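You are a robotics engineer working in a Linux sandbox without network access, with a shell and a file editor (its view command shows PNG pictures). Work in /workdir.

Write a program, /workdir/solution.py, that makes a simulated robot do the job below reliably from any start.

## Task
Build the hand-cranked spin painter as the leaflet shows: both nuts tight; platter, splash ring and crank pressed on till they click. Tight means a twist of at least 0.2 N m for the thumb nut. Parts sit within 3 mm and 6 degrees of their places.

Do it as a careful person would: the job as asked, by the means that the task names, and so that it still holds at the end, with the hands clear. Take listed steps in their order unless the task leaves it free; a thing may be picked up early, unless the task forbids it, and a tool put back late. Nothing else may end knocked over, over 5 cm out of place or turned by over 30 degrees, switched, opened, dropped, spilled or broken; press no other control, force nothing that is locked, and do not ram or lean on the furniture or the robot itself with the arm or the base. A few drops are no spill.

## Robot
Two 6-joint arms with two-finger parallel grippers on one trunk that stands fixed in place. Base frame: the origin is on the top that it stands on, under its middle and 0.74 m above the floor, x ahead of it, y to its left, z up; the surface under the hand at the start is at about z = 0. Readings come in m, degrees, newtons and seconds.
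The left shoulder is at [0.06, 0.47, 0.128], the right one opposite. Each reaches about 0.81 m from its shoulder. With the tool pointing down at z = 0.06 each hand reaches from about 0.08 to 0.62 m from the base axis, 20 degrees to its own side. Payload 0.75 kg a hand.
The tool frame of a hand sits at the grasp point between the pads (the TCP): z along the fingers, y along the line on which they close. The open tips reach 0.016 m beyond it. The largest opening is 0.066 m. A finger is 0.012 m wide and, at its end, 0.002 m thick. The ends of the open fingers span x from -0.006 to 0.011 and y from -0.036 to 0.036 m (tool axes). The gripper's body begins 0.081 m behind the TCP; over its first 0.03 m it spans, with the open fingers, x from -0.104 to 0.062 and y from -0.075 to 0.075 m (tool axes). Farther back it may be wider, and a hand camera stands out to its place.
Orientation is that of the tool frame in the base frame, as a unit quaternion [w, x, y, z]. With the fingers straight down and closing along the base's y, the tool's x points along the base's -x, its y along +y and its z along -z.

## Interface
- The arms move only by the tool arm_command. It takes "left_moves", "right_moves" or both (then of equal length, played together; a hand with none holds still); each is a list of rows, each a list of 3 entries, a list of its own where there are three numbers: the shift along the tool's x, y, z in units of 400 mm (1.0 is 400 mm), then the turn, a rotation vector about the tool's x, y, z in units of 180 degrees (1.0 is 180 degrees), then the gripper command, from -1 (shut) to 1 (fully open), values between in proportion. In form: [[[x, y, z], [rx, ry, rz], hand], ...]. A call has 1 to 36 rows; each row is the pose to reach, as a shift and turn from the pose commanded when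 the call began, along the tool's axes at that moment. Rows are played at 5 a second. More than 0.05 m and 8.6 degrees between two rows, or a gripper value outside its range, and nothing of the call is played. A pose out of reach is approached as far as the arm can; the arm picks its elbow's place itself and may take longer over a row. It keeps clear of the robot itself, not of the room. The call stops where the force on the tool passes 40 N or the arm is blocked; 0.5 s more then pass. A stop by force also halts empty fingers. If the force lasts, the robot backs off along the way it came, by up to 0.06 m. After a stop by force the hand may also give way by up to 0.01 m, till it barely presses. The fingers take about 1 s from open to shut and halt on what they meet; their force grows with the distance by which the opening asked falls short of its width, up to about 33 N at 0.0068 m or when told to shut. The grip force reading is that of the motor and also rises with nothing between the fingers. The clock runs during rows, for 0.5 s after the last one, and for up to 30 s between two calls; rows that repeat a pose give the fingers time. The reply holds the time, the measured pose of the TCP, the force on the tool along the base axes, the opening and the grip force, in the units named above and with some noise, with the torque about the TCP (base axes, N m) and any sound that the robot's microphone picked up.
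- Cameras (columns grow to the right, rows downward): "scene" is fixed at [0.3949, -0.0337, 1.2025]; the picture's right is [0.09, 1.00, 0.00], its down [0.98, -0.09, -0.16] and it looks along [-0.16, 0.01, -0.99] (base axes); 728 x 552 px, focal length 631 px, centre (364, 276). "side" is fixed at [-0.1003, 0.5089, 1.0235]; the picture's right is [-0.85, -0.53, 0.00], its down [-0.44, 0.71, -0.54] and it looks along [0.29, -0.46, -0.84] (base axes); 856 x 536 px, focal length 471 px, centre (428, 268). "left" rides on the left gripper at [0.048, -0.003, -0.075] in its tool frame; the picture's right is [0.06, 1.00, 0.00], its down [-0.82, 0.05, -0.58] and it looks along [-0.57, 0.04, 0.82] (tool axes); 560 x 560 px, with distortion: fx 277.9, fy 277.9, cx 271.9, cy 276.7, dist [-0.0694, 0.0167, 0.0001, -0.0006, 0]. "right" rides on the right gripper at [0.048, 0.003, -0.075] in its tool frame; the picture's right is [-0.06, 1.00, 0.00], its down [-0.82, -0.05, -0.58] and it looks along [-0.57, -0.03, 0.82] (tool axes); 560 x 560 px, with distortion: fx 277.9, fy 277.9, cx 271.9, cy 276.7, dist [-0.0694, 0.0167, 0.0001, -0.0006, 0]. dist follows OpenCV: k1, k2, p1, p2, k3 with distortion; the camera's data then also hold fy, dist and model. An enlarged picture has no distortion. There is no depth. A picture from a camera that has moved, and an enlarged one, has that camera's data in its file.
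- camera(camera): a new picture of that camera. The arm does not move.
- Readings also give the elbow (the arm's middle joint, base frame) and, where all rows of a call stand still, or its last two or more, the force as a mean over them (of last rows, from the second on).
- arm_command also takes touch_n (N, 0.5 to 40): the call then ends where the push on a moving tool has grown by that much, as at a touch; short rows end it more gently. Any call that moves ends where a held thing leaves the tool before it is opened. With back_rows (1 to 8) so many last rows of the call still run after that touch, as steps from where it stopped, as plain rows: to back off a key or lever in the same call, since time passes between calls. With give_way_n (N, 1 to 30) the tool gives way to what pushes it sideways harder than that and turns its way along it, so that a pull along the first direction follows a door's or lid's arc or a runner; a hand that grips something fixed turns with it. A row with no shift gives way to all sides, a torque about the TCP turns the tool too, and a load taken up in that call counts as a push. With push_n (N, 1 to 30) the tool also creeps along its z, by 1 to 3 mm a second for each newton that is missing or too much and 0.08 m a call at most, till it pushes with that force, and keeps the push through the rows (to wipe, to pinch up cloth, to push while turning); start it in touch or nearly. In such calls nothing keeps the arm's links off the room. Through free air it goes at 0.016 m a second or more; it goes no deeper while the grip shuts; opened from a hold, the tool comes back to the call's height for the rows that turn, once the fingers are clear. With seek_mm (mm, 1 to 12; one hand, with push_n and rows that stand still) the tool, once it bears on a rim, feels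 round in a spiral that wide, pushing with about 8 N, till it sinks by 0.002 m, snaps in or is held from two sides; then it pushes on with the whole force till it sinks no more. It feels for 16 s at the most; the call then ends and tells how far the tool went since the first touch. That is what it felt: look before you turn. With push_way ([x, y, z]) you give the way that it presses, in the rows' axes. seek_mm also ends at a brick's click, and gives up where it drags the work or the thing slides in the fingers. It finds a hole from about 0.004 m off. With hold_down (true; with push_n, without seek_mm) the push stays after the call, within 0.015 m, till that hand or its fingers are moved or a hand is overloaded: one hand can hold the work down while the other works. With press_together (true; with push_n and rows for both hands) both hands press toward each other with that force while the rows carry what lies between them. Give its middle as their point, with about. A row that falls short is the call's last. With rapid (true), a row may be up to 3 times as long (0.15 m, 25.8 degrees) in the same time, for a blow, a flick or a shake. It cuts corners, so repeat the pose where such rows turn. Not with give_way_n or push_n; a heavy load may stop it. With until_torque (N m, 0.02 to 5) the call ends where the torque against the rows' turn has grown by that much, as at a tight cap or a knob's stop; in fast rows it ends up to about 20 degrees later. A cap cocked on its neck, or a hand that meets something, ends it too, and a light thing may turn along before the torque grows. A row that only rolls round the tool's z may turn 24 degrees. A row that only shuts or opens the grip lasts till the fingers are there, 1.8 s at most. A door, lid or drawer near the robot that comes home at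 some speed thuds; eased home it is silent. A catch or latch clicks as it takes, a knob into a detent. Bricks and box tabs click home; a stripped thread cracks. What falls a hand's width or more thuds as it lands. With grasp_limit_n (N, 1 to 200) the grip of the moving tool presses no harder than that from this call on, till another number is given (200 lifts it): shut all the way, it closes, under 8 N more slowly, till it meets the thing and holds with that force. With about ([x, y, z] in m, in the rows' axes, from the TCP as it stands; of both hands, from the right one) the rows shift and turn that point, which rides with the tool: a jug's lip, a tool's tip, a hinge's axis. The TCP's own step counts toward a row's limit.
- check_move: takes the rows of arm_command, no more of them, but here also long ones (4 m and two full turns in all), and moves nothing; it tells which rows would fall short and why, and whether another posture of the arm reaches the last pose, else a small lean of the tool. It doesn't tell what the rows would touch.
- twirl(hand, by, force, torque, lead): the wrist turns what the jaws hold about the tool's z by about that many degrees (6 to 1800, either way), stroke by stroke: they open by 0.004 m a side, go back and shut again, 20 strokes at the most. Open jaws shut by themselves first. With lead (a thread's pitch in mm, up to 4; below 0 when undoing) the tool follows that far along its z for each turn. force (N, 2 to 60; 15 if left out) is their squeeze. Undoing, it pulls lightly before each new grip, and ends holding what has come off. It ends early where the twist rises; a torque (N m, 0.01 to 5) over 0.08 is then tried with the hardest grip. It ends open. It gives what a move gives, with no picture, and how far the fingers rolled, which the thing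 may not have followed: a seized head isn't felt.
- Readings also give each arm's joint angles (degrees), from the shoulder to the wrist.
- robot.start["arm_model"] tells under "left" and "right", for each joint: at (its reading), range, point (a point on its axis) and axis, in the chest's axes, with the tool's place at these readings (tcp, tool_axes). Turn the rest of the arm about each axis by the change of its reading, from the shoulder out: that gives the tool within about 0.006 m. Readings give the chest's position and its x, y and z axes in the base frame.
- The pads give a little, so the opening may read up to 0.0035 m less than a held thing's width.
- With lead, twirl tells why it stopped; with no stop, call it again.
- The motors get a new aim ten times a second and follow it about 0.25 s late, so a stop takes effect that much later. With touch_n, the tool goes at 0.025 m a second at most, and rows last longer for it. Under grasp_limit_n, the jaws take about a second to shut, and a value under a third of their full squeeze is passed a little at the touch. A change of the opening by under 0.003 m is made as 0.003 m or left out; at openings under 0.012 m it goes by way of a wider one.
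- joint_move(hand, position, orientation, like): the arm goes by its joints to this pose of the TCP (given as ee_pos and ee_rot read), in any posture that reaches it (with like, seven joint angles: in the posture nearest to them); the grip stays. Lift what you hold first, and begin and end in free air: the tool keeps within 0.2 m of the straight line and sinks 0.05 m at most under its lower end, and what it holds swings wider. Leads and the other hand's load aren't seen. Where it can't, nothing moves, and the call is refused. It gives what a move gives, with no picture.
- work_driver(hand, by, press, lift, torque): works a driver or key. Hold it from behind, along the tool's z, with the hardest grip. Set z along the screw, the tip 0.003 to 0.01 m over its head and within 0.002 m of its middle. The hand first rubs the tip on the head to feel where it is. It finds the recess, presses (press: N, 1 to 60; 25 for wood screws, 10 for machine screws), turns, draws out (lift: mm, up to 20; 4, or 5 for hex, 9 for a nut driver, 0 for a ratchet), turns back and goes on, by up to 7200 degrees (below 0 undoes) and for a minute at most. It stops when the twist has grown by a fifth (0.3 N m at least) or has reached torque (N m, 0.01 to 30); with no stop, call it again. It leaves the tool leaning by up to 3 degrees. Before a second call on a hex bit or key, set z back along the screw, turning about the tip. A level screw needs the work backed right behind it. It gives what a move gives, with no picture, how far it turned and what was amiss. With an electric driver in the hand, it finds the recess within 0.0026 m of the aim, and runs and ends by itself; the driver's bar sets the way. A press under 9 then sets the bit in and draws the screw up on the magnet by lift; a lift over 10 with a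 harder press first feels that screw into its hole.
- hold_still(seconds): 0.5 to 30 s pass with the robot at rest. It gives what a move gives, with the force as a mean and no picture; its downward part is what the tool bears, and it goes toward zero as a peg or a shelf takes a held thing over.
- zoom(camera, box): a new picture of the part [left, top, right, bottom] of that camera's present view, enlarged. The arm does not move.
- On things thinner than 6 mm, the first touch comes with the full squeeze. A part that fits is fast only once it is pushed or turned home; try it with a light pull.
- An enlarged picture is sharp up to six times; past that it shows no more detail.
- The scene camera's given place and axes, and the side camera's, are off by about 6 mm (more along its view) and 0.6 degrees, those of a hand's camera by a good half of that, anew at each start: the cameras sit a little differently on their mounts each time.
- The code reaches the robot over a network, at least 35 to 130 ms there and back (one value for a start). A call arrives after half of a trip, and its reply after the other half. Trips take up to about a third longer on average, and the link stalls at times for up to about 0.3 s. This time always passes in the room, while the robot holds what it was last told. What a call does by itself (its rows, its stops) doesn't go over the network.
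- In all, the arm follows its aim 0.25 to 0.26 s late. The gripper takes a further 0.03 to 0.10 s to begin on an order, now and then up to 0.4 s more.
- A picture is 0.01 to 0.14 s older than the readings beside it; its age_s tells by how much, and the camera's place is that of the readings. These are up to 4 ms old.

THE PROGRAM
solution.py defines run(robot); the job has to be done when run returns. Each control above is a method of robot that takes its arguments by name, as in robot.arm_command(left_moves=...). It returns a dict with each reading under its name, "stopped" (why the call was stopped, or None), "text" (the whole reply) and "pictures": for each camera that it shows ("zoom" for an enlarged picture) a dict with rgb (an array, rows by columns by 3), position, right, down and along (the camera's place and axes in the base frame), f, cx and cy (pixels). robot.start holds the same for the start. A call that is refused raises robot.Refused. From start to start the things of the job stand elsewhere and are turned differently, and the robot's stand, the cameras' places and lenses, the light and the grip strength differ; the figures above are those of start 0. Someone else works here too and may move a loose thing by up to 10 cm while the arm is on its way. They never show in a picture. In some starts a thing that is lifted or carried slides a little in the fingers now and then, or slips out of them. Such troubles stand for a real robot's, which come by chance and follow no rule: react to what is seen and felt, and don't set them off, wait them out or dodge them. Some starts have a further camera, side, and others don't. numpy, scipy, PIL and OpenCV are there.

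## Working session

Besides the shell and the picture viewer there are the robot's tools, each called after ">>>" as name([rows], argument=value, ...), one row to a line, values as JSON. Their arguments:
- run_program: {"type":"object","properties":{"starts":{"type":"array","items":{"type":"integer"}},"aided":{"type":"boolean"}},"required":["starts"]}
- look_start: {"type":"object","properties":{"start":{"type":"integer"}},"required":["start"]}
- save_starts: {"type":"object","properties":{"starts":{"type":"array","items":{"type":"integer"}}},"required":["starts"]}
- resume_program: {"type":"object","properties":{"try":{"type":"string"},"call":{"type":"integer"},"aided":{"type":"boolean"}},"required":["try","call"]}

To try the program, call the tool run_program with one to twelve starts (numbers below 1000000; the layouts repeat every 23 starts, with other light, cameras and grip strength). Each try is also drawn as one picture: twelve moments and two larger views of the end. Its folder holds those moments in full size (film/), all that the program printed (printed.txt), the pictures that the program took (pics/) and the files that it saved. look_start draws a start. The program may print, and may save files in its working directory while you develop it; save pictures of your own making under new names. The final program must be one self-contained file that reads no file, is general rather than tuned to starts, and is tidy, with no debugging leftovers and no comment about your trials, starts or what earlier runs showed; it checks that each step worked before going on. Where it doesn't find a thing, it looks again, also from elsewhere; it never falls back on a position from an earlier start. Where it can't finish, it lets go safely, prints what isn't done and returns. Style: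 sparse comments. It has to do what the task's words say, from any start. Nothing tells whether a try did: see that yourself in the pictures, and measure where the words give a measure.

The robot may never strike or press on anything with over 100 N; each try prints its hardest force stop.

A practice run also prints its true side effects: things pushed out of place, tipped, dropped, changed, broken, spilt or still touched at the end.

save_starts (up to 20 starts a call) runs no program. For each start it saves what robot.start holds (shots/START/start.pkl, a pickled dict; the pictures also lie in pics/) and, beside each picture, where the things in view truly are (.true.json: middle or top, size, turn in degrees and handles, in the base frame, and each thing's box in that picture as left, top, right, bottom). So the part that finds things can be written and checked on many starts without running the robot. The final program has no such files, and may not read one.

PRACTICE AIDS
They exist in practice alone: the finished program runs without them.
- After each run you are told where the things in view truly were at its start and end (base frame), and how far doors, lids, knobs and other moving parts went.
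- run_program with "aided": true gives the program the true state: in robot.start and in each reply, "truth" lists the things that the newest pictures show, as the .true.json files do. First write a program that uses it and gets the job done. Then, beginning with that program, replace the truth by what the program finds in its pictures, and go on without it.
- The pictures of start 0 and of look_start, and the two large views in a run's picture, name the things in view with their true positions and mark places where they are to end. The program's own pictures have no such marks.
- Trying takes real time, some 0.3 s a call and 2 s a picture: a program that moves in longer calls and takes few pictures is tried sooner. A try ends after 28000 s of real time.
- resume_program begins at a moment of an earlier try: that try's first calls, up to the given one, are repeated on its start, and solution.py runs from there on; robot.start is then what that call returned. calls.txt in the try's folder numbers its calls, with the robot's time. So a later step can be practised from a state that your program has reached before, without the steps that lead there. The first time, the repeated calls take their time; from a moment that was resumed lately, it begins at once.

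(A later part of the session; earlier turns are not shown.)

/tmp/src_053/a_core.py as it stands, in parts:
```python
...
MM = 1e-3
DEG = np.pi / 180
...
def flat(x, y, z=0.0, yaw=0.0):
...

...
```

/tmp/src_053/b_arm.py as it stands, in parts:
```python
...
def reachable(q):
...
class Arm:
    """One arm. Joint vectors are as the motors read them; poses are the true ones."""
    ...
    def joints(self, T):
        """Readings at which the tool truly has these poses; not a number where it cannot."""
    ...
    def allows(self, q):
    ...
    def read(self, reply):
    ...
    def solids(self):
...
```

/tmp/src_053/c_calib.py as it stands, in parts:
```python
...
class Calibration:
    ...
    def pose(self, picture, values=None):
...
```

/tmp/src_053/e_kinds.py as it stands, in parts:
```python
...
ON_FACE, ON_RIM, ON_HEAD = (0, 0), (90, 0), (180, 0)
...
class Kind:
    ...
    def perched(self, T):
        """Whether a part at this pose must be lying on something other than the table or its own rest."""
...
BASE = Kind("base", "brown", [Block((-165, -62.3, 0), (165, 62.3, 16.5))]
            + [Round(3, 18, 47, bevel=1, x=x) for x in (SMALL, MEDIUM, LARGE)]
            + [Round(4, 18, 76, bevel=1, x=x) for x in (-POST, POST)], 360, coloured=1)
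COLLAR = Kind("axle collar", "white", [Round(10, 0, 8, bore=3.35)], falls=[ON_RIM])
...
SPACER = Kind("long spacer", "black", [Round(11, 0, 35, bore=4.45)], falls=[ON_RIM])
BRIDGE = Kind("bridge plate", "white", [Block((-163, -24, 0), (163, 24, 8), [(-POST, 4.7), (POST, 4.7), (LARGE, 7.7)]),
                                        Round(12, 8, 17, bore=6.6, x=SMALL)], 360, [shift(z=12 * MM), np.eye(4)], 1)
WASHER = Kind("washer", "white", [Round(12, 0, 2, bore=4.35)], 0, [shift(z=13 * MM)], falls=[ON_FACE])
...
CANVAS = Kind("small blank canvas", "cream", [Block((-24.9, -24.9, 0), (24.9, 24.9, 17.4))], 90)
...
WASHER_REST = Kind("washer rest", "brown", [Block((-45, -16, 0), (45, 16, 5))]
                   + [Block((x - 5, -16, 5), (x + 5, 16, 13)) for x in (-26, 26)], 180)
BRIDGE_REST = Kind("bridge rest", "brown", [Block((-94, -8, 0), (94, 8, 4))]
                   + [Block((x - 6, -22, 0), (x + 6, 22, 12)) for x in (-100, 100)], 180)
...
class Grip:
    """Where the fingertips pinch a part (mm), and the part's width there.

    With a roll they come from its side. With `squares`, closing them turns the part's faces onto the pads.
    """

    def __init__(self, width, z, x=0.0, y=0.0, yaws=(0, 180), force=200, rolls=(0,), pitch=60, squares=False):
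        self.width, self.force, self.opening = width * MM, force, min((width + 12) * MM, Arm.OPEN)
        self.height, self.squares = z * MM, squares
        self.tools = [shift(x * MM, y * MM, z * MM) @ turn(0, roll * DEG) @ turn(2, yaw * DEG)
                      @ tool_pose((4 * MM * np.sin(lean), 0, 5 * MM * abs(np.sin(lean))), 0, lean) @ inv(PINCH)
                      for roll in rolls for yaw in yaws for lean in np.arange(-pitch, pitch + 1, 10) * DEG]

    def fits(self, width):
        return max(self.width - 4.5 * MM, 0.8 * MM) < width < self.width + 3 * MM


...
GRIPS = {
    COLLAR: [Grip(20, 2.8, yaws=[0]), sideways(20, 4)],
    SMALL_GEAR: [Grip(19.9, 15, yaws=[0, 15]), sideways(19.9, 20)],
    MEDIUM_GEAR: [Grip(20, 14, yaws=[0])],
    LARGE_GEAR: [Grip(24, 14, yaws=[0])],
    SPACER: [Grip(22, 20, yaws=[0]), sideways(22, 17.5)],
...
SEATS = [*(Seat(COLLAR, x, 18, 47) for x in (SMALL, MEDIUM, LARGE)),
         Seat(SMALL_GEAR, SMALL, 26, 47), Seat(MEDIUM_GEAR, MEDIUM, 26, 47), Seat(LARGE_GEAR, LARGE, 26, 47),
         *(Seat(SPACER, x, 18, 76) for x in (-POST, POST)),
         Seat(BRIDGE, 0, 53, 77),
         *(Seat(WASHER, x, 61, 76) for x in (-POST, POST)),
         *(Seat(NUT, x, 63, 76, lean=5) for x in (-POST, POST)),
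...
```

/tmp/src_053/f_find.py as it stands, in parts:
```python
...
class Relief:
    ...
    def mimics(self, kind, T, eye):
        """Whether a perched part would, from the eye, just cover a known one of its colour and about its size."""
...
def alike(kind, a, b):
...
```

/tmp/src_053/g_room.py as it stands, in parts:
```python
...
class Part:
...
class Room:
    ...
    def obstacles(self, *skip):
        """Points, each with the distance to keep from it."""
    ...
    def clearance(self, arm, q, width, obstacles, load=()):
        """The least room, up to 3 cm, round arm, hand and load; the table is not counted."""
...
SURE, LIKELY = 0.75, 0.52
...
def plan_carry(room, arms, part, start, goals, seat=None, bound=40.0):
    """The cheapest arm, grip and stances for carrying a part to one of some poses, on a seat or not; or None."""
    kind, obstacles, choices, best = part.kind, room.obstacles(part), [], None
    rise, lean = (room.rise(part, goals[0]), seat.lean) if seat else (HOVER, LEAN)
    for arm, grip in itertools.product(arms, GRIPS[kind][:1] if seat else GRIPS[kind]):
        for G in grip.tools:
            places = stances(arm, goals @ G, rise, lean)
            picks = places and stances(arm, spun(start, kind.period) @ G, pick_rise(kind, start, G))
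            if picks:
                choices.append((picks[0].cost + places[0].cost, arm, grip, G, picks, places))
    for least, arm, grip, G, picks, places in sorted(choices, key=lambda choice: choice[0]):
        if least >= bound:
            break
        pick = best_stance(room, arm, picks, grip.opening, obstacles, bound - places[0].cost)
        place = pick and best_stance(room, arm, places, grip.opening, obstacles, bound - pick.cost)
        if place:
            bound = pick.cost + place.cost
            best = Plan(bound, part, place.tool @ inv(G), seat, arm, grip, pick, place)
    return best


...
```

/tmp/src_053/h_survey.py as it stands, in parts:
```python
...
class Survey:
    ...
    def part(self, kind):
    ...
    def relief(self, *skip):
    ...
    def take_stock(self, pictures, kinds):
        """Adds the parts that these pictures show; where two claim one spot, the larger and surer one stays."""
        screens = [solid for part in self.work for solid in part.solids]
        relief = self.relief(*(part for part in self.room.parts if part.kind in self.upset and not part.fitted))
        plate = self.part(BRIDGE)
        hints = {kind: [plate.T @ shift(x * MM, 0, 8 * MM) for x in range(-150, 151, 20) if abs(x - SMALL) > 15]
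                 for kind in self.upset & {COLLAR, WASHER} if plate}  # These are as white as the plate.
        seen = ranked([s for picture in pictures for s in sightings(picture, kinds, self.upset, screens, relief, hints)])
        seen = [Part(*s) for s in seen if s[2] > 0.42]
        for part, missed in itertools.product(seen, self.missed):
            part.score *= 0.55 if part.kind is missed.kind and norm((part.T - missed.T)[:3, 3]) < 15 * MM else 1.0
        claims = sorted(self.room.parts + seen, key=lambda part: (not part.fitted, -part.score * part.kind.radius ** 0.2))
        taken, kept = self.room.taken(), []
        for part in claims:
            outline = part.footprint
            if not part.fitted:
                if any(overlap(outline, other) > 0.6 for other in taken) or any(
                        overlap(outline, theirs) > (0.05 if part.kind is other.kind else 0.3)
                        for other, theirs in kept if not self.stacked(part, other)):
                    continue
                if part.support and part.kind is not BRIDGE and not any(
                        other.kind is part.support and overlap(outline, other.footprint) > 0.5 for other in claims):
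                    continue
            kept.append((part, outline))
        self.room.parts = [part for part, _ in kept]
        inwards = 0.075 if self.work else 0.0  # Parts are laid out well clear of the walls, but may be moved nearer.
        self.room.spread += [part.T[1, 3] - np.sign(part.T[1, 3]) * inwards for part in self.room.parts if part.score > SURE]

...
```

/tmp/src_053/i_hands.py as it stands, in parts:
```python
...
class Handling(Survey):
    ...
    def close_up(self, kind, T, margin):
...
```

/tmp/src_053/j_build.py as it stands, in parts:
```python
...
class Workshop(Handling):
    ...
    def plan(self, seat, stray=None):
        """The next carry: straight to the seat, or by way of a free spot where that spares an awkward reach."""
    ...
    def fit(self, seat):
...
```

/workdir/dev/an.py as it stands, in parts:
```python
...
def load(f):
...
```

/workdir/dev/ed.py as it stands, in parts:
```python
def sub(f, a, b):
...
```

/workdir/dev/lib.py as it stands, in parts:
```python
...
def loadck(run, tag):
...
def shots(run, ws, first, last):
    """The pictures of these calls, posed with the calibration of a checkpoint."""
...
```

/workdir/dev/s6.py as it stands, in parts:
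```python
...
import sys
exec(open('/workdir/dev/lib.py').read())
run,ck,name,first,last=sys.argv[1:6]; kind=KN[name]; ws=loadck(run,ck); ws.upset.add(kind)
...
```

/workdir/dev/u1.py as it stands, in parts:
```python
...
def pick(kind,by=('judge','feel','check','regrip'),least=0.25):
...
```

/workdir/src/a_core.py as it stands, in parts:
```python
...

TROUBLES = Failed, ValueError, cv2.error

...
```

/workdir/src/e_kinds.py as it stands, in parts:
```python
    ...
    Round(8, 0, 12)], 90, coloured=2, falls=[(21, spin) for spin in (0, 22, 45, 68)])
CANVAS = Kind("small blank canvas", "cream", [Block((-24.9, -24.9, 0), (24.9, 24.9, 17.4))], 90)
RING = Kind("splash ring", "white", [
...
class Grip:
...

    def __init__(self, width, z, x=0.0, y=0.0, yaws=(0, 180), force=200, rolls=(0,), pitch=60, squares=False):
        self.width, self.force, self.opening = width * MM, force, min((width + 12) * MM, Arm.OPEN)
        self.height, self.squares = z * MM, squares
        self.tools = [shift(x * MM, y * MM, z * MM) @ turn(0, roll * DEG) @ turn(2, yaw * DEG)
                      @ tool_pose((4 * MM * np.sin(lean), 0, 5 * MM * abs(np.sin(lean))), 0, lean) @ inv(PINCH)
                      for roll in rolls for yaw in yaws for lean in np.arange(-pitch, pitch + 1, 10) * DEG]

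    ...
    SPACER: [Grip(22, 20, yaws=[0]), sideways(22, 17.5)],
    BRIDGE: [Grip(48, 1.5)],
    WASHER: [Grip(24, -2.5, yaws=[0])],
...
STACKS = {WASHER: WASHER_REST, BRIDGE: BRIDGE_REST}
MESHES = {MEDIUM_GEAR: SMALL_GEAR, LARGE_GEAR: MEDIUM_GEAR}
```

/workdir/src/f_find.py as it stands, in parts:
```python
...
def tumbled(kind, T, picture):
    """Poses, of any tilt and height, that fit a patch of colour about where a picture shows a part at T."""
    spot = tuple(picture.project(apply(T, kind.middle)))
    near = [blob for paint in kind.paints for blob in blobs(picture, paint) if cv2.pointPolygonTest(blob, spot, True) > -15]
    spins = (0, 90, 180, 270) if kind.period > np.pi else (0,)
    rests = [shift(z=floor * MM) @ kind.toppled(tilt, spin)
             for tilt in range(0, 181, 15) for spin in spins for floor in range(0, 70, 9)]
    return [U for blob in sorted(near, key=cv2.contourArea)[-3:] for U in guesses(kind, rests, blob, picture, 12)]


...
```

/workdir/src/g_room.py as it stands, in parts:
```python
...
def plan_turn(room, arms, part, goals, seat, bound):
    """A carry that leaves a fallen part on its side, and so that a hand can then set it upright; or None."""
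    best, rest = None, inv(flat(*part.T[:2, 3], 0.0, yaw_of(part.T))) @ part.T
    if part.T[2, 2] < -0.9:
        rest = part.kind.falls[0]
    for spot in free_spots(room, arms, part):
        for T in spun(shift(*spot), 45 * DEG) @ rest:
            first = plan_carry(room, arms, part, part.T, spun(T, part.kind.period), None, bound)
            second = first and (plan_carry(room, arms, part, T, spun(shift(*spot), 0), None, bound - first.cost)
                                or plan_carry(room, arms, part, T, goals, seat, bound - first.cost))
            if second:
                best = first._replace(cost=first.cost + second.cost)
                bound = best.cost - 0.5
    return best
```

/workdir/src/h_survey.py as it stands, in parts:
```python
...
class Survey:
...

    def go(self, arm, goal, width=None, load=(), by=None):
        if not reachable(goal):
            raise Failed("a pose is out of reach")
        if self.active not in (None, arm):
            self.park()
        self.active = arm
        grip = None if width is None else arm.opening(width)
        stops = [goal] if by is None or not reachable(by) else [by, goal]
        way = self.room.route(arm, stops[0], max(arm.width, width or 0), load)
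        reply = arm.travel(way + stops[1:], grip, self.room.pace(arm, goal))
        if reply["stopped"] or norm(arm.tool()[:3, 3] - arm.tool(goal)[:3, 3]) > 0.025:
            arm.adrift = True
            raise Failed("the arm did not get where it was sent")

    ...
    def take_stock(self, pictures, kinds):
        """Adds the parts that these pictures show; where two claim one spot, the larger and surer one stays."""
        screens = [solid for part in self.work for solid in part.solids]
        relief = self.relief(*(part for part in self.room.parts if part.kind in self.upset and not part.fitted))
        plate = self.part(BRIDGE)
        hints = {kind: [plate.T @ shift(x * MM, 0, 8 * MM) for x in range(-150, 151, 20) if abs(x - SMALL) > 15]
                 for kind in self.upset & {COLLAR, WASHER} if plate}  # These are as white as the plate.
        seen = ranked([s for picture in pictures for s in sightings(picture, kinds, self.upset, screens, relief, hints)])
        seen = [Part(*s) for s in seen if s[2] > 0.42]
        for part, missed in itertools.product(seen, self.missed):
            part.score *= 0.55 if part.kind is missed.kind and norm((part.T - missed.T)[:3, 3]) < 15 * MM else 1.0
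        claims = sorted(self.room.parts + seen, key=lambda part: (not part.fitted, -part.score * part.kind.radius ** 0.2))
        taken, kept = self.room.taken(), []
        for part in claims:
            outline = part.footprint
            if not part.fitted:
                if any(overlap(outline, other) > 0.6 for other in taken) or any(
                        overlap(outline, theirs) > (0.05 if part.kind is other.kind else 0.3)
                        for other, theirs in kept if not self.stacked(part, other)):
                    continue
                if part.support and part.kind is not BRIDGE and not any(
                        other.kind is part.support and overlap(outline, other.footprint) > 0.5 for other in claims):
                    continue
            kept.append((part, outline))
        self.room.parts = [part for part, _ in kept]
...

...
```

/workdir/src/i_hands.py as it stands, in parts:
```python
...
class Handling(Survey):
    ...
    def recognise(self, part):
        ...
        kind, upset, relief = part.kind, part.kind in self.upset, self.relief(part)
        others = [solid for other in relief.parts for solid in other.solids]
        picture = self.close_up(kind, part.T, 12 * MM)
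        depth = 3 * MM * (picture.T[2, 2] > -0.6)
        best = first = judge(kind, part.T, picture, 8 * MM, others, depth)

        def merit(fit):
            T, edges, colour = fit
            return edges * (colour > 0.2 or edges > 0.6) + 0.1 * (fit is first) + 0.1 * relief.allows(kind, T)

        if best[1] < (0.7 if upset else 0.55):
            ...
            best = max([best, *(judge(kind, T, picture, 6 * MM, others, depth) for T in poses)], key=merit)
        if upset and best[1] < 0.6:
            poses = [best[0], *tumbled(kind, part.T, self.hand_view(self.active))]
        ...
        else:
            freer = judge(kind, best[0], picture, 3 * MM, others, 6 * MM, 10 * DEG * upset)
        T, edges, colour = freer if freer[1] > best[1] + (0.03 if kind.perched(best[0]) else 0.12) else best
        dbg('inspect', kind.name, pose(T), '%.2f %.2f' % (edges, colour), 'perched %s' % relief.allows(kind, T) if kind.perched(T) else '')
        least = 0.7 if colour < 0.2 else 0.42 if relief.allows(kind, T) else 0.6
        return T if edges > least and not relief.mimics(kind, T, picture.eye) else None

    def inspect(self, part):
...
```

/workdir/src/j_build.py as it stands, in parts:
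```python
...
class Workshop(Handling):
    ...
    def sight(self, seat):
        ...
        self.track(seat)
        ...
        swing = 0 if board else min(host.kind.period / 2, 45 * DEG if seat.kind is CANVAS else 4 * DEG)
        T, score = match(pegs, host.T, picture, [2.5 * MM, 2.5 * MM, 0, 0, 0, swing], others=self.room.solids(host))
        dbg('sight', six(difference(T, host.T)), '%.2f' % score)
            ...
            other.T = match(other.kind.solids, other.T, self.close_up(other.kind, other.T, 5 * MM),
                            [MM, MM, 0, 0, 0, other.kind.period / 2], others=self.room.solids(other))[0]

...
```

```bash
cd /workdir/dev; cat ed.py; cat > /tmp/p.py <<'E'
import sys; sys.path.insert(0,'/workdir/dev')
from ed import *
sub('a_core', "TROUBLES = Failed, ValueError, cv2.error", "TROUBLES = Failed, ArithmeticError, LookupError, RuntimeError, ValueError, cv2.error")
sub('e_kinds', """(24.9, 24.9, 17.4))], 90)""", """(24.9, 24.9, 17.4))], 90, falls=[ON_RIM])""")
sub('e_kinds', """MESHES = {""", """TWO_FACED = COLLAR, SPACER, WASHER, CANVAS
MESHES = {""")
sub('e_kinds', """rolls=(0,), pitch=60, squares=False):
        self.width, self.force, self.opening = width * MM, force, min((width + 12) * MM, Arm.OPEN)""",
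"""rolls=(0,), pitch=60, squares=False, spare=12):
        self.width, self.force, self.opening = width * MM, force, min((width + spare) * MM, Arm.OPEN)""")
sub('e_kinds', "BRIDGE: [Grip(48, 1.5)],", "BRIDGE: [Grip(48, 1.5), *(Grip(48, 1.5, x=x, spare=6) for x in (0, -40, 40))],")
sub('f_find', """             for tilt in range(0, 181, 15) for spin in spins for floor in range(0, 70, 9)]""",
"""             for tilt in range(0, 91 if kind in TWO_FACED else 181, 15) for spin in spins for floor in range(0, 70, 9)]""")
sub('g_room', """    if part.T[2, 2] < -0.9:
""", """    if part.T[2, 2] < -0.9 and part.kind.falls:
""")
sub('h_survey', """        claims = sorted(""", """        for a, b in itertools.combinations([part for part in seen if part.support is WASHER_REST and part.score > SURE], 2):
            x, y, _ = (a.T - b.T)[:3, 3]
            if abs(np.hypot(x, y) - 52 * MM) < 3 * MM:  # Two washers show where their rest is, which they largely hide.
                seen.append(Part(WASHER_REST, flat(*(a.T + b.T)[:2, 3] / 2, 0.0, np.arctan2(y, x)), min(a.score, b.score)))
        claims = sorted(""")
sub('h_survey', """                if part.support and part.kind is not BRIDGE and not any(
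                        other.kind is part.support and overlap""", """                if part.support is WASHER_REST and part.score < 1.2 and not any(
                        other.kind is WASHER_REST and overlap""")
sub('h_survey', """    def go(self, arm, goal""", """    def screens(self, *skip):
        return [solid for part in self.relief(*skip).parts for solid in part.solids]

    def go(self, arm, goal""")
sub('i_hands', """        others = [solid for other in relief.parts for solid in other.solids]
        picture = self.close_up(kind, part.T, 12 * MM)
""", """        picture, others = self.close_up(kind, part.T, 12 * MM), self.screens(part)
""")
sub('i_hands', """        def merit(fit):
            T, edges, colour = fit
            return edges * (colour > 0.2 or edges > 0.6) + 0.1 * (fit is first) + 0.1 * relief.allows(kind, T)
""", """        def agreement(T, edges, colour):
            return edges * (colour > 0.2 or edges > 0.62 and (colour > 0.1 or alike(kind, T, part.T)))

        def merit(fit):
            return agreement(*fit) + 0.1 * (fit is first) + 0.1 * relief.allows(kind, fit[0])
""")
sub('i_hands', """        if upset and best[1] < 0.6:""", """        if upset and agreement(*best) < 0.6:""")
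sub('i_hands', """        T, edges, colour = freer if freer[1] > best[1] + (0.03 if kind.perched(best[0]) else 0.12) else best
""", """        T, edges, colour = freer if agreement(*freer) > agreement(*best) + (0.03 if kind.perched(best[0]) else 0.12) else best
""")
sub('i_hands', """        least = 0.7 if colour < 0.2 else 0.42 if relief.allows(kind, T) else 0.6
        return T if edges > least and not relief.mimics(kind, T, picture.eye) else None
""", """        seen = agreement(T, edges, colour) > (0.42 if relief.allows(kind, T) else 0.6)
        return T if seen and not relief.mimics(kind, T, picture.eye) else None
""")
sub('j_build', "[2.5 * MM, 2.5 * MM, 0, 0, 0, swing], others=self.room.solids(host))", "[2.5 * MM, 2.5 * MM, 0, 0, 0, swing], others=self.screens(host))")
sub('j_build', "other.kind.period / 2], others=self.room.solids(other))[0]", "other.kind.period / 2], others=self.screens(other))[0]")
E
python /tmp/p.py; python names.py
```

```text
def sub(f, a, b):
    f='/workdir/src/'+f; s=open(f).read(); assert s.count(a)==1, (f, a[:50], s.count(a)); open(f,'w').write(s.replace(a,b))
def between(f, a, b, new):
    f='/workdir/src/'+f; s=open(f).read(); i=s.index(a); j=s.index(b,i) if b else len(s); open(f,'w').write(s[:i]+new+s[j:])
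undefined set()
attrs set()
unused {'run', 'persistent_id', 'loads', 'persistent_load'}Traceback (most recent call last):
  File "/tmp/p.py", line 3, in <module>
    sub('a_core', "TROUBLES = Failed, ValueError, cv2.error", "TROUBLES = Failed, ArithmeticError, LookupError, RuntimeError, ValueError, cv2.error")
    ~~~^^^^^^^^^^^^^^^^^^^^^^^^^^^^^^^^^^^^^^^^^^^^^^^^^^^^^^^^^^^^^^^^^^^^^^^^^^^^^^^^^^^^^^^^^^^^^^^^^^^^^^^^^^^^^^^^^^^^^^^^^^^^^^^^^^^^^^^^^^^^^^
  File "/workdir/dev/ed.py", line 2, in sub
    f='/workdir/src/'+f; s=open(f).read(); assert s.count(a)==1, (f, a[:50], s.count(a)); open(f,'w').write(s.replace(a,b))
                           ~~~~^^^
FileNotFoundError: [Errno 2] No such file or directory: '/workdir/src/a_core'
```

```bash
cd /workdir/dev; sed -i "s/sub('\([a-j]_[a-z]*\)'/sub('\1.py'/; s/part.score < 1.2 and not any/part.score < 2 and not any/" /tmp/p.py; python /tmp/p.py; cat > /tmp/p.py <<'E'
import sys; sys.path.insert(0,'/workdir/dev')
from ed import *
sub('h_survey.py', "        screens = [solid for part in self.work for solid in part.solids]", "        built = [solid for part in self.work for solid in part.solids]")
sub('h_survey.py', "self.upset, screens, relief, hints)", "self.upset, built, relief, hints)")
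E
python /tmp/p.py; python names.py; export PYTHONPATH=.:$PYTHONPATH; cat > /tmp/t1.py <<'E'
import sys
exec(open('/workdir/dev/lib.py').read())
ws=loadck('053_start99','g8')
for p in ws.room.parts:
    if p.kind in (BASE,BRIDGE,BRIDGE_REST): print(p.kind.name,pose(p.T),round(p.score,2))
ws.room.tried=[]; ws.search=lambda *a:None; ws.examine=lambda p:None
t=time.time()
try: ws.plan(SEATS[8])
except Failed as e: print(e)
print(time.time()-t)
E
python /tmp/t1.py; cat s5.py
```

```text
undefined set()
attrs set()
unused {'persistent_id', 'loads', 'run', 'persistent_load'}
base [260.7 -184.2 0.0 | -84.9 tilt 0.0] 0.79
bridge rest [419.0 -173.7 0.0 | -92.1 tilt 0.0] 1.51
bridge plate [359.5 -175.9 0.0 | -84.5 tilt 0.0] 1.31
no hand can bring the bridge plate
0.20121979713439941
"""Replays close-up recognition: the hand view is the picture of that call, the wide view the last whole one or the close-up."""
import sys; sys.path.insert(0,'/workdir/dev')
from lib import *
CASES={'a':('051_start76','3',SMALL_GEAR,[584,687,790]),'b':('051_start78','3',SMALL_GEAR,[424,525,726]),'c':('051_start79','2',COLLAR,[207,230,262,305,328]),
 'd':('049_start47','14',PLATTER,[1507,1510]),'e':('051_start72','8',BRIDGE,[572])}
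ims=[]
for c in sys.argv[1]:
    run,ck,kind,calls=CASES[c]; ws=loadck(run,ck); ws.upset.add(kind); ws.missed=[]; fits=loadfits(run)
    ws.room.parts=[p for p in ws.room.parts if p.fitted or p.kind is not kind]
    for call in calls:
        f=[f for f in fits if f['picture'].call==call][0]; p=f['picture']; t=time.time()
        part=Part(kind,f['T'] if c!='d' else flat(0.289,0.097,0.073)); ws.room.parts.append(part); ws.close_up=ws.hand_view=lambda *a:p
        try: ws.inspect(part)
        except Failed as e: print('   ',e,'%.0f s'%(time.time()-t))
        if part in ws.room.parts: ws.room.parts.remove(part)
        sc=300/p.rgb.shape[1]; ims.append(label(overlay(p,part.solids,(),sc,im=cv2.resize(p.rgb,None,fx=sc,fy=sc)),str(call)))
    del fits
mont(ims,'/workdir/v/f.png',5)
```

```bash
cd /workdir/dev; export PYTHONPATH=.:$PYTHONPATH; cat > /tmp/p.py <<'E'
import sys; sys.path.insert(0,'/workdir/dev')
from ed import *
sub('e_kinds.py', "*(Grip(48, 1.5, x=x, spare=6) for x in (0, -40, 40))],", "Grip(48, 4, spare=5)],")
E
python /tmp/p.py; python /tmp/t1.py; python s5.py abcde 2>&1 | cut -c1-140; sed -n 1,40p fuzz.py
```

```text
base [260.7 -184.2 0.0 | -84.9 tilt 0.0] 0.79
bridge rest [419.0 -173.7 0.0 | -92.1 tilt 0.0] 1.51
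bridge plate [359.5 -175.9 0.0 | -84.5 tilt 0.0] 1.31
no hand can bring the bridge plate
0.20989513397216797
inspect small gear [402.0 -420.5 11.2 | 31.8 tilt 0.2] 0.66 0.86 perched False
    the small gear lies otherwise than it had seemed 7 s
inspect small gear [401.7 -420.4 11.2 | -27.1 tilt 0.3] 0.64 0.97 perched False
    the small gear lies otherwise than it had seemed 22 s
inspect small gear [402.1 -420.5 10.5 | 1.2 tilt 0.1] 0.66 0.95 perched False
    the small gear lies otherwise than it had seemed 4 s
inspect small gear [382.7 -109.4 14.1 | 155.5 tilt 57.3] 0.67 0.89 perched True
    the small gear lies otherwise than it had seemed 8 s
inspect small gear [382.9 -109.2 14.0 | -152.7 tilt 57.5] 0.70 0.92 perched True
    the small gear lies otherwise than it had seemed 10 s
inspect small gear [383.2 -109.5 13.7 | 154.4 tilt 57.6] 0.71 0.84 perched True
    the small gear lies otherwise than it had seemed 7 s
inspect axle collar [380.7 -92.4 28.5 | -5.6 tilt 23.0] 0.50 1.00 perched False
    the axle collar was not where it had been seen 11 s
inspect axle collar [378.6 -93.3 29.8 | 1.6 tilt 27.5] 0.48 1.00 perched False
    the axle collar was not where it had been seen 11 s
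inspect axle collar [162.1 59.5 74.5 | -158.7 tilt 17.7] 0.16 0.67 perched False
    the axle collar was not where it had been seen 14 s
inspect axle collar [192.1 19.4 22.1 | -156.4 tilt 58.1] 0.60 1.00 perched True
    the axle collar was not where it had been seen 12 s
inspect axle collar [182.6 74.5 38.1 | -12.5 tilt 33.8] 0.74 1.00 perched True
    the axle collar was not where it had been seen 7 s
inspect platter [284.1 94.9 71.2 | 173.8 tilt 25.1] 0.58 0.94 perched True
    the platter lies otherwise than it had seemed 30 s
inspect platter [284.6 95.9 72.0 | -6.3 tilt 22.4] 0.57 0.86 perched True
    the platter lies otherwise than it had seemed 30 s
inspect bridge plate [358.3 -15.5 12.7 | -87.6 tilt 18.7] 0.57 0.94 perched True
"""fuzz.py run ck seed [rate]: runs the building code on a kinematic stand-in, with random troubles, to shake out exceptions"""
import sys
exec(open('/workdir/dev/lib.py').read())
run, ck, seed = sys.argv[1], sys.argv[2], int(sys.argv[3]); RATE = float(sys.argv[4]) if len(sys.argv) > 4 else 0.01
rng = np.random.default_rng(seed); VERB = os.environ.get('V')
def dbg(*a):
    if VERB or str(a[0]).startswith('TROUBLE'): print(*a, [f.name for f in traceback.extract_tb(a[1].__traceback__)][1:] if str(a[0]).startswith('TROUBLE') else '')
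class Mock:
    class Refused(Exception): pass
    def __init__(s): s.n = 0; s.start = FakeRobot('/workdir/runs/' + run).start
    def bind(s, ws):
        s.ws = ws; s.aim = {k: a.aim.copy() for k, a in ws.arms.items()}; s.q = {k: a.q.copy() for k, a in ws.arms.items()}; s.w = {k: 0.066 for k in ws.arms}; s.want = 0.02
    def reply(s, **more):
        r = dict(stopped=None, time=0, text='')
        for k, a in s.ws.arms.items():
            T = a.chain(s.q[k])[-1]; fn = sys._getframe(); names = []
            while fn: names.append(fn.f_code.co_name); fn = fn.f_back
            r.update({k + '_ee_pos': T[:3, 3], k + '_ee_rot': np.roll(Rotation.from_matrix(T[:3, :3]).as_quat(), 1), k + '_joint angles': np.insert(s.q[k] * a.signs / DEG, 2, 0),
                      k + '_grip_width': s.w[k], k + '_force': [0, 0, 12.0 * (rng.random() < (0.5 if 'press_ring' == names[4] else RATE))], k + '_grasp_force': 30, k + '_ft_torque': [0, 0, 0.45 * ('tighten' in names) * (rng.random() < 0.7)]})
        if 'press' in names and rng.random() < 0.25: r['heard'] = 'click'
        r.update(more); return r
    def arm_command(s, left_moves=None, right_moves=None, **o):
        s.n += 1; k = 'left' if left_moves else 'right'; a = s.ws.arms[k]; rows = left_moves or right_moves; assert 1 <= len(rows) <= 36
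        Ds = [twist([*np.array(r[0]) * 0.4, *np.array(r[1]) * np.pi]) for r in rows]
        for A, B in zip([np.eye(4)] + Ds, Ds):
            d = inv(A) @ B; rv = rotvec(d); roll = norm(rv[:2]) < 1e-3 and norm(d[:3, 3]) < 1e-4
            if norm(d[:3, 3]) > 0.05 or norm(rv) > (24 if roll else 8.6) * DEG: print('ROW TOO LONG', norm(d[:3, 3]), norm(rv) / DEG, [f.name for f in traceback.extract_stack()[-5:-1]]); raise s.Refused('row')
        T0 = a.chain(s.aim[k])[-1]
        for D in Ds:
            s.aim[k] = a.solve(T0 @ D); pull = s.aim[k] - a.lead(s.q[k], 0); b = a.friction(s.q[k]); s.q[k] = s.q[k] + pull - pull.clip(-b, b)
        g = (rows[-1][2] + 1) * 0.033
        if g > 1e-4: s.w[k] = g
        elif s.w[k] > s.want: s.w[k] = s.want - 0.001
        if g < 1e-4 and rng.random() < RATE / 5: s.w[k] = 0.0
        stop = ('until_torque' in o and rng.random() < 0.3) or rng.random() < RATE / 10
        if stop: s.aim[k] = s.q[k].copy()
        return s.reply(stopped='torque' if stop else None)
    def joint_move(s, hand, position, orientation):
        a = s.ws.arms[hand]; s.aim[hand] = a.solve(frame(Rotation.from_quat(np.roll(orientation, -1)).as_matrix(), position)); return s.reply()
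    def pic(s, camera):
```

```bash
cd /workdir/dev; export PYTHONPATH=.:$PYTHONPATH; cat >> /tmp/t1.py <<'E'
part=ws.part(BRIDGE); arm=ws.arms['right']; g=GRIPS[BRIDGE][1]
for G in g.tools[5:8]+g.tools[18:21]:
    T=part.T@G; q=arm.joints(T)
    if reachable(q): print(np.round(q/DEG), ws.room.clearance(arm,q,g.opening,ws.room.obstacles(part))/MM)
E
python /tmp/t1.py | tail -6
```

```text
[ 42.  19. 107.   7.  48. 119.] 2.289708384062533
[ 46.  22. 101.  -4.  56. 130.] 1.8775735683890948
[ 49.  26.  95. -12.  65. 138.] 2.1983842199694585
[ 50.  27.  94. -12.  66. -42.] 2.177966065197155
[ 47.  23. 100.  -4.  56. -49.] 1.8989695907969881
[ 42.  19. 106.   7.  48. -60.] 2.368353731326867
```

```bash
cd /workdir/dev; export PYTHONPATH=.:$PYTHONPATH; cat > /tmp/p.py <<'E'
import sys; sys.path.insert(0,'/workdir/dev')
from ed import *
sub('e_kinds.py', '''    With a roll they come from its side. With `squares`, closing them turns the part's faces onto the pads.
''', '''    With a roll they come from its side. With `squares`, closing them turns the part's faces onto the pads.
    A `narrow` grip opens them barely wider than the part, for a cramped place.
''')
sub('e_kinds.py', """squares=False, spare=12):
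        self.width, self.force, self.opening = width * MM, force, min((width + spare) * MM, Arm.OPEN)
        self.height, self.squares = z * MM, squares""", """squares=False, narrow=False):
        self.width, self.force, self.opening = width * MM, force, min((width + (5 if narrow else 12)) * MM, Arm.OPEN)
        self.height, self.squares, self.narrow = z * MM, squares, narrow""")
sub('e_kinds.py', "Grip(48, 4, spare=5)],", "Grip(48, 4, narrow=True)],")
sub('g_room.py', """    for arm, grip in itertools.product(arms, GRIPS[kind][:1] if seat else GRIPS[kind]):
""", """    grips = [grip for grip in GRIPS[kind] if not seat or grip is GRIPS[kind][0] or grip.narrow]
    for arm, grip in itertools.product(arms, grips):
""")
sub('g_room.py', """            if picks:
""", """            if picks:
                picks = [pick._replace(cost=pick.cost + 10 * grip.narrow) for pick in picks]
""")
E
python /tmp/p.py; python /tmp/t1.py | head -6; python names.py; cat > /tmp/t2.py <<'E'
import sys
exec(open('/workdir/dev/lib.py').read())
for run in sys.argv[1:]:
    ws=loadck(run,'0'); log=pickle.load(open('/workdir/runs/'+run+'/log.pkl','rb'))[1]
    old=[p for p in ws.room.parts if p.kind in (WASHER,WASHER_REST)]
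    ws.room.parts=[p for p in ws.room.parts if p not in old]
    ps=shots(run,ws,1,62)
    ws.take_stock(ps,[WASHER,WASHER_REST])
    print(run,[(pose(p.T),round(p.score,2)) for p in old if p.kind is WASHER_REST],'->',[(p.kind.name,pose(p.T),round(p.score,2)) for p in ws.room.parts if p.kind in (WASHER,WASHER_REST)])
E
python /tmp/t2.py 053_start95 053_start94 053_start96 053_start97 053_start98 053_start99
```

```text
base [260.7 -184.2 0.0 | -84.9 tilt 0.0] 0.79
bridge rest [419.0 -173.7 0.0 | -92.1 tilt 0.0] 1.51
bridge plate [359.5 -175.9 0.0 | -84.5 tilt 0.0] 1.31
plan bridge plate [359.5 -175.9 0.0 | -84.5 tilt 0.0] direct right 12.7 12.6 0.0 [ 47.  23. 100.  -4.  56. -49.] [ 57.   6. 113.  -4.  60. -38.]
0.11629605293273926
[ 42.  19. 107.   7.  48. 119.] 2.289708384062533
undefined set()
attrs set()
unused {'persistent_id', 'persistent_load', 'run', 'loads'}
053_start95 [('[493.0 -123.0 0.0 | 78.6 tilt 0.0]', np.float64(0.47))] -> [('washer rest', '[493.1 -123.1 0.0 | -101.4 tilt 0.0]', np.float64(1.22)), ('washer', '[488.0 -148.6 13.0 | 0.0 tilt 0.0]', np.float64(1.23)), ('washer', '[498.3 -97.7 13.0 | 0.0 tilt 0.0]', np.float64(1.22))]
053_start94 [('[471.8 -78.5 0.0 | 77.1 tilt 0.0]', np.float64(0.71))] -> [('washer rest', '[471.6 -79.4 0.0 | -102.8 tilt 0.0]', np.float64(1.28)), ('washer', '[465.8 -104.7 13.0 | 0.0 tilt 0.0]', np.float64(1.39)), ('washer', '[477.4 -54.0 13.0 | 0.0 tilt 0.0]', np.float64(1.28))]
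053_start96 [('[485.8 -53.3 0.0 | 83.4 tilt 0.0]', np.float64(0.91))] -> [('washer rest', '[486.0 -53.6 0.0 | -96.7 tilt 0.0]', np.float64(1.51)), ('washer', '[483.0 -79.4 13.0 | 0.0 tilt 0.0]', np.float64(1.51)), ('washer', '[489.0 -27.8 13.0 | 0.0 tilt 0.0]', np.float64(1.51))]
053_start97 [('[497.2 -195.0 0.0 | 96.1 tilt 0.0]', np.float64(0.76))] -> [('washer rest', '[495.9 -197.1 0.0 | 93.5 tilt 0.0]', np.float64(1.42)), ('washer', '[494.3 -171.0 13.0 | 0.0 tilt 0.0]', np.float64(1.66)), ('washer', '[497.5 -223.1 13.0 | 0.0 tilt 0.0]', np.float64(1.42))]
053_start98 [('[491.8 -136.2 0.0 | 101.5 tilt 0.0]', np.float64(0.66))] -> [('washer rest', '[492.9 -136.8 0.0 | 101.4 tilt 0.0]', np.float64(1.31)), ('washer', '[487.7 -111.3 13.0 | 0.0 tilt 0.0]', np.float64(1.35)), ('washer', '[498.0 -162.3 13.0 | 0.0 tilt 0.0]', np.float64(1.31))]
053_start99 [('[484.4 -291.7 0.0 | 88.5 tilt 0.0]', np.float64(0.71))] -> [('washer rest', '[484.0 -292.2 0.0 | 88.7 tilt 0.0]', np.float64(1.35)), ('washer', '[484.6 -266.2 13.0 | 0.0 tilt 0.0]', np.float64(1.48)), ('washer', '[483.4 -318.2 13.0 | 0.0 tilt 0.0]', np.float64(1.35))]
```

```bash
cd /workdir/dev; export PYTHONPATH=.:$PYTHONPATH; (timeout 400 python fuzz.py 047_start26 0 1 0.04 > /tmp/f1.txt 2>&1 &) ; timeout 400 python fuzz.py 047_start26 0 2 0.02 > /tmp/f2.txt 2>&1; sleep 5; tail -4 /tmp/f1.txt | cut -c1-200; tail -4 /tmp/f2.txt | cut -c1-200; grep -h -E "Error|ROW" /tmp/f1.txt /tmp/f2.txt | head; cat main.py; M=main python mk.py; rm -rf /tmp/src_054; cp -r ../src /tmp/src_054; wc -l ../solution.py; df -h /workdir | tail -1
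```

```text
splash tub: the hand met something on its way down
seat 13 65 27
seat 14 37 28
seat 15 33 29
seat 14 65 22
seat 15 33 23
seat 16 48 24
seat 17 63 26

def run(robot):
    robot = Recorder(robot); t = time.time(); k = -1
    try:
        if STATE:
            ws = loads(base64.b64decode(STATE)); robot.n = CALL
        else:
            ws = Workshop(robot); ws.prepare()
            for p in ws.room.parts: dbg(p.kind.name, pose(p.T), round(p.score, 2))
        for k in range(FIRST, LAST):
            checkpoint(ws, k); dbg('==== seat', k, SEATS[k].kind.name, 'real', round(time.time() - t), 'clock', robot.t)
            try: ws.persist(SEATS[k])
            except Failed:
                print('GAVE UP', k); dbg('GAVE UP'); ws.free_hand()
                if k < 9: raise
        checkpoint(ws, LAST); ws.withdraw(); ws.overview(); print('done', robot.t, round(time.time() - t))
    except Exception:
        dbg(traceback.format_exc()); print(k, traceback.format_exc()[-80:]); checkpoint(ws, 'x')
    finally:
        robot.save()
2369 ../solution.py
/dev/vda        252G   13G   69G  16% /
```

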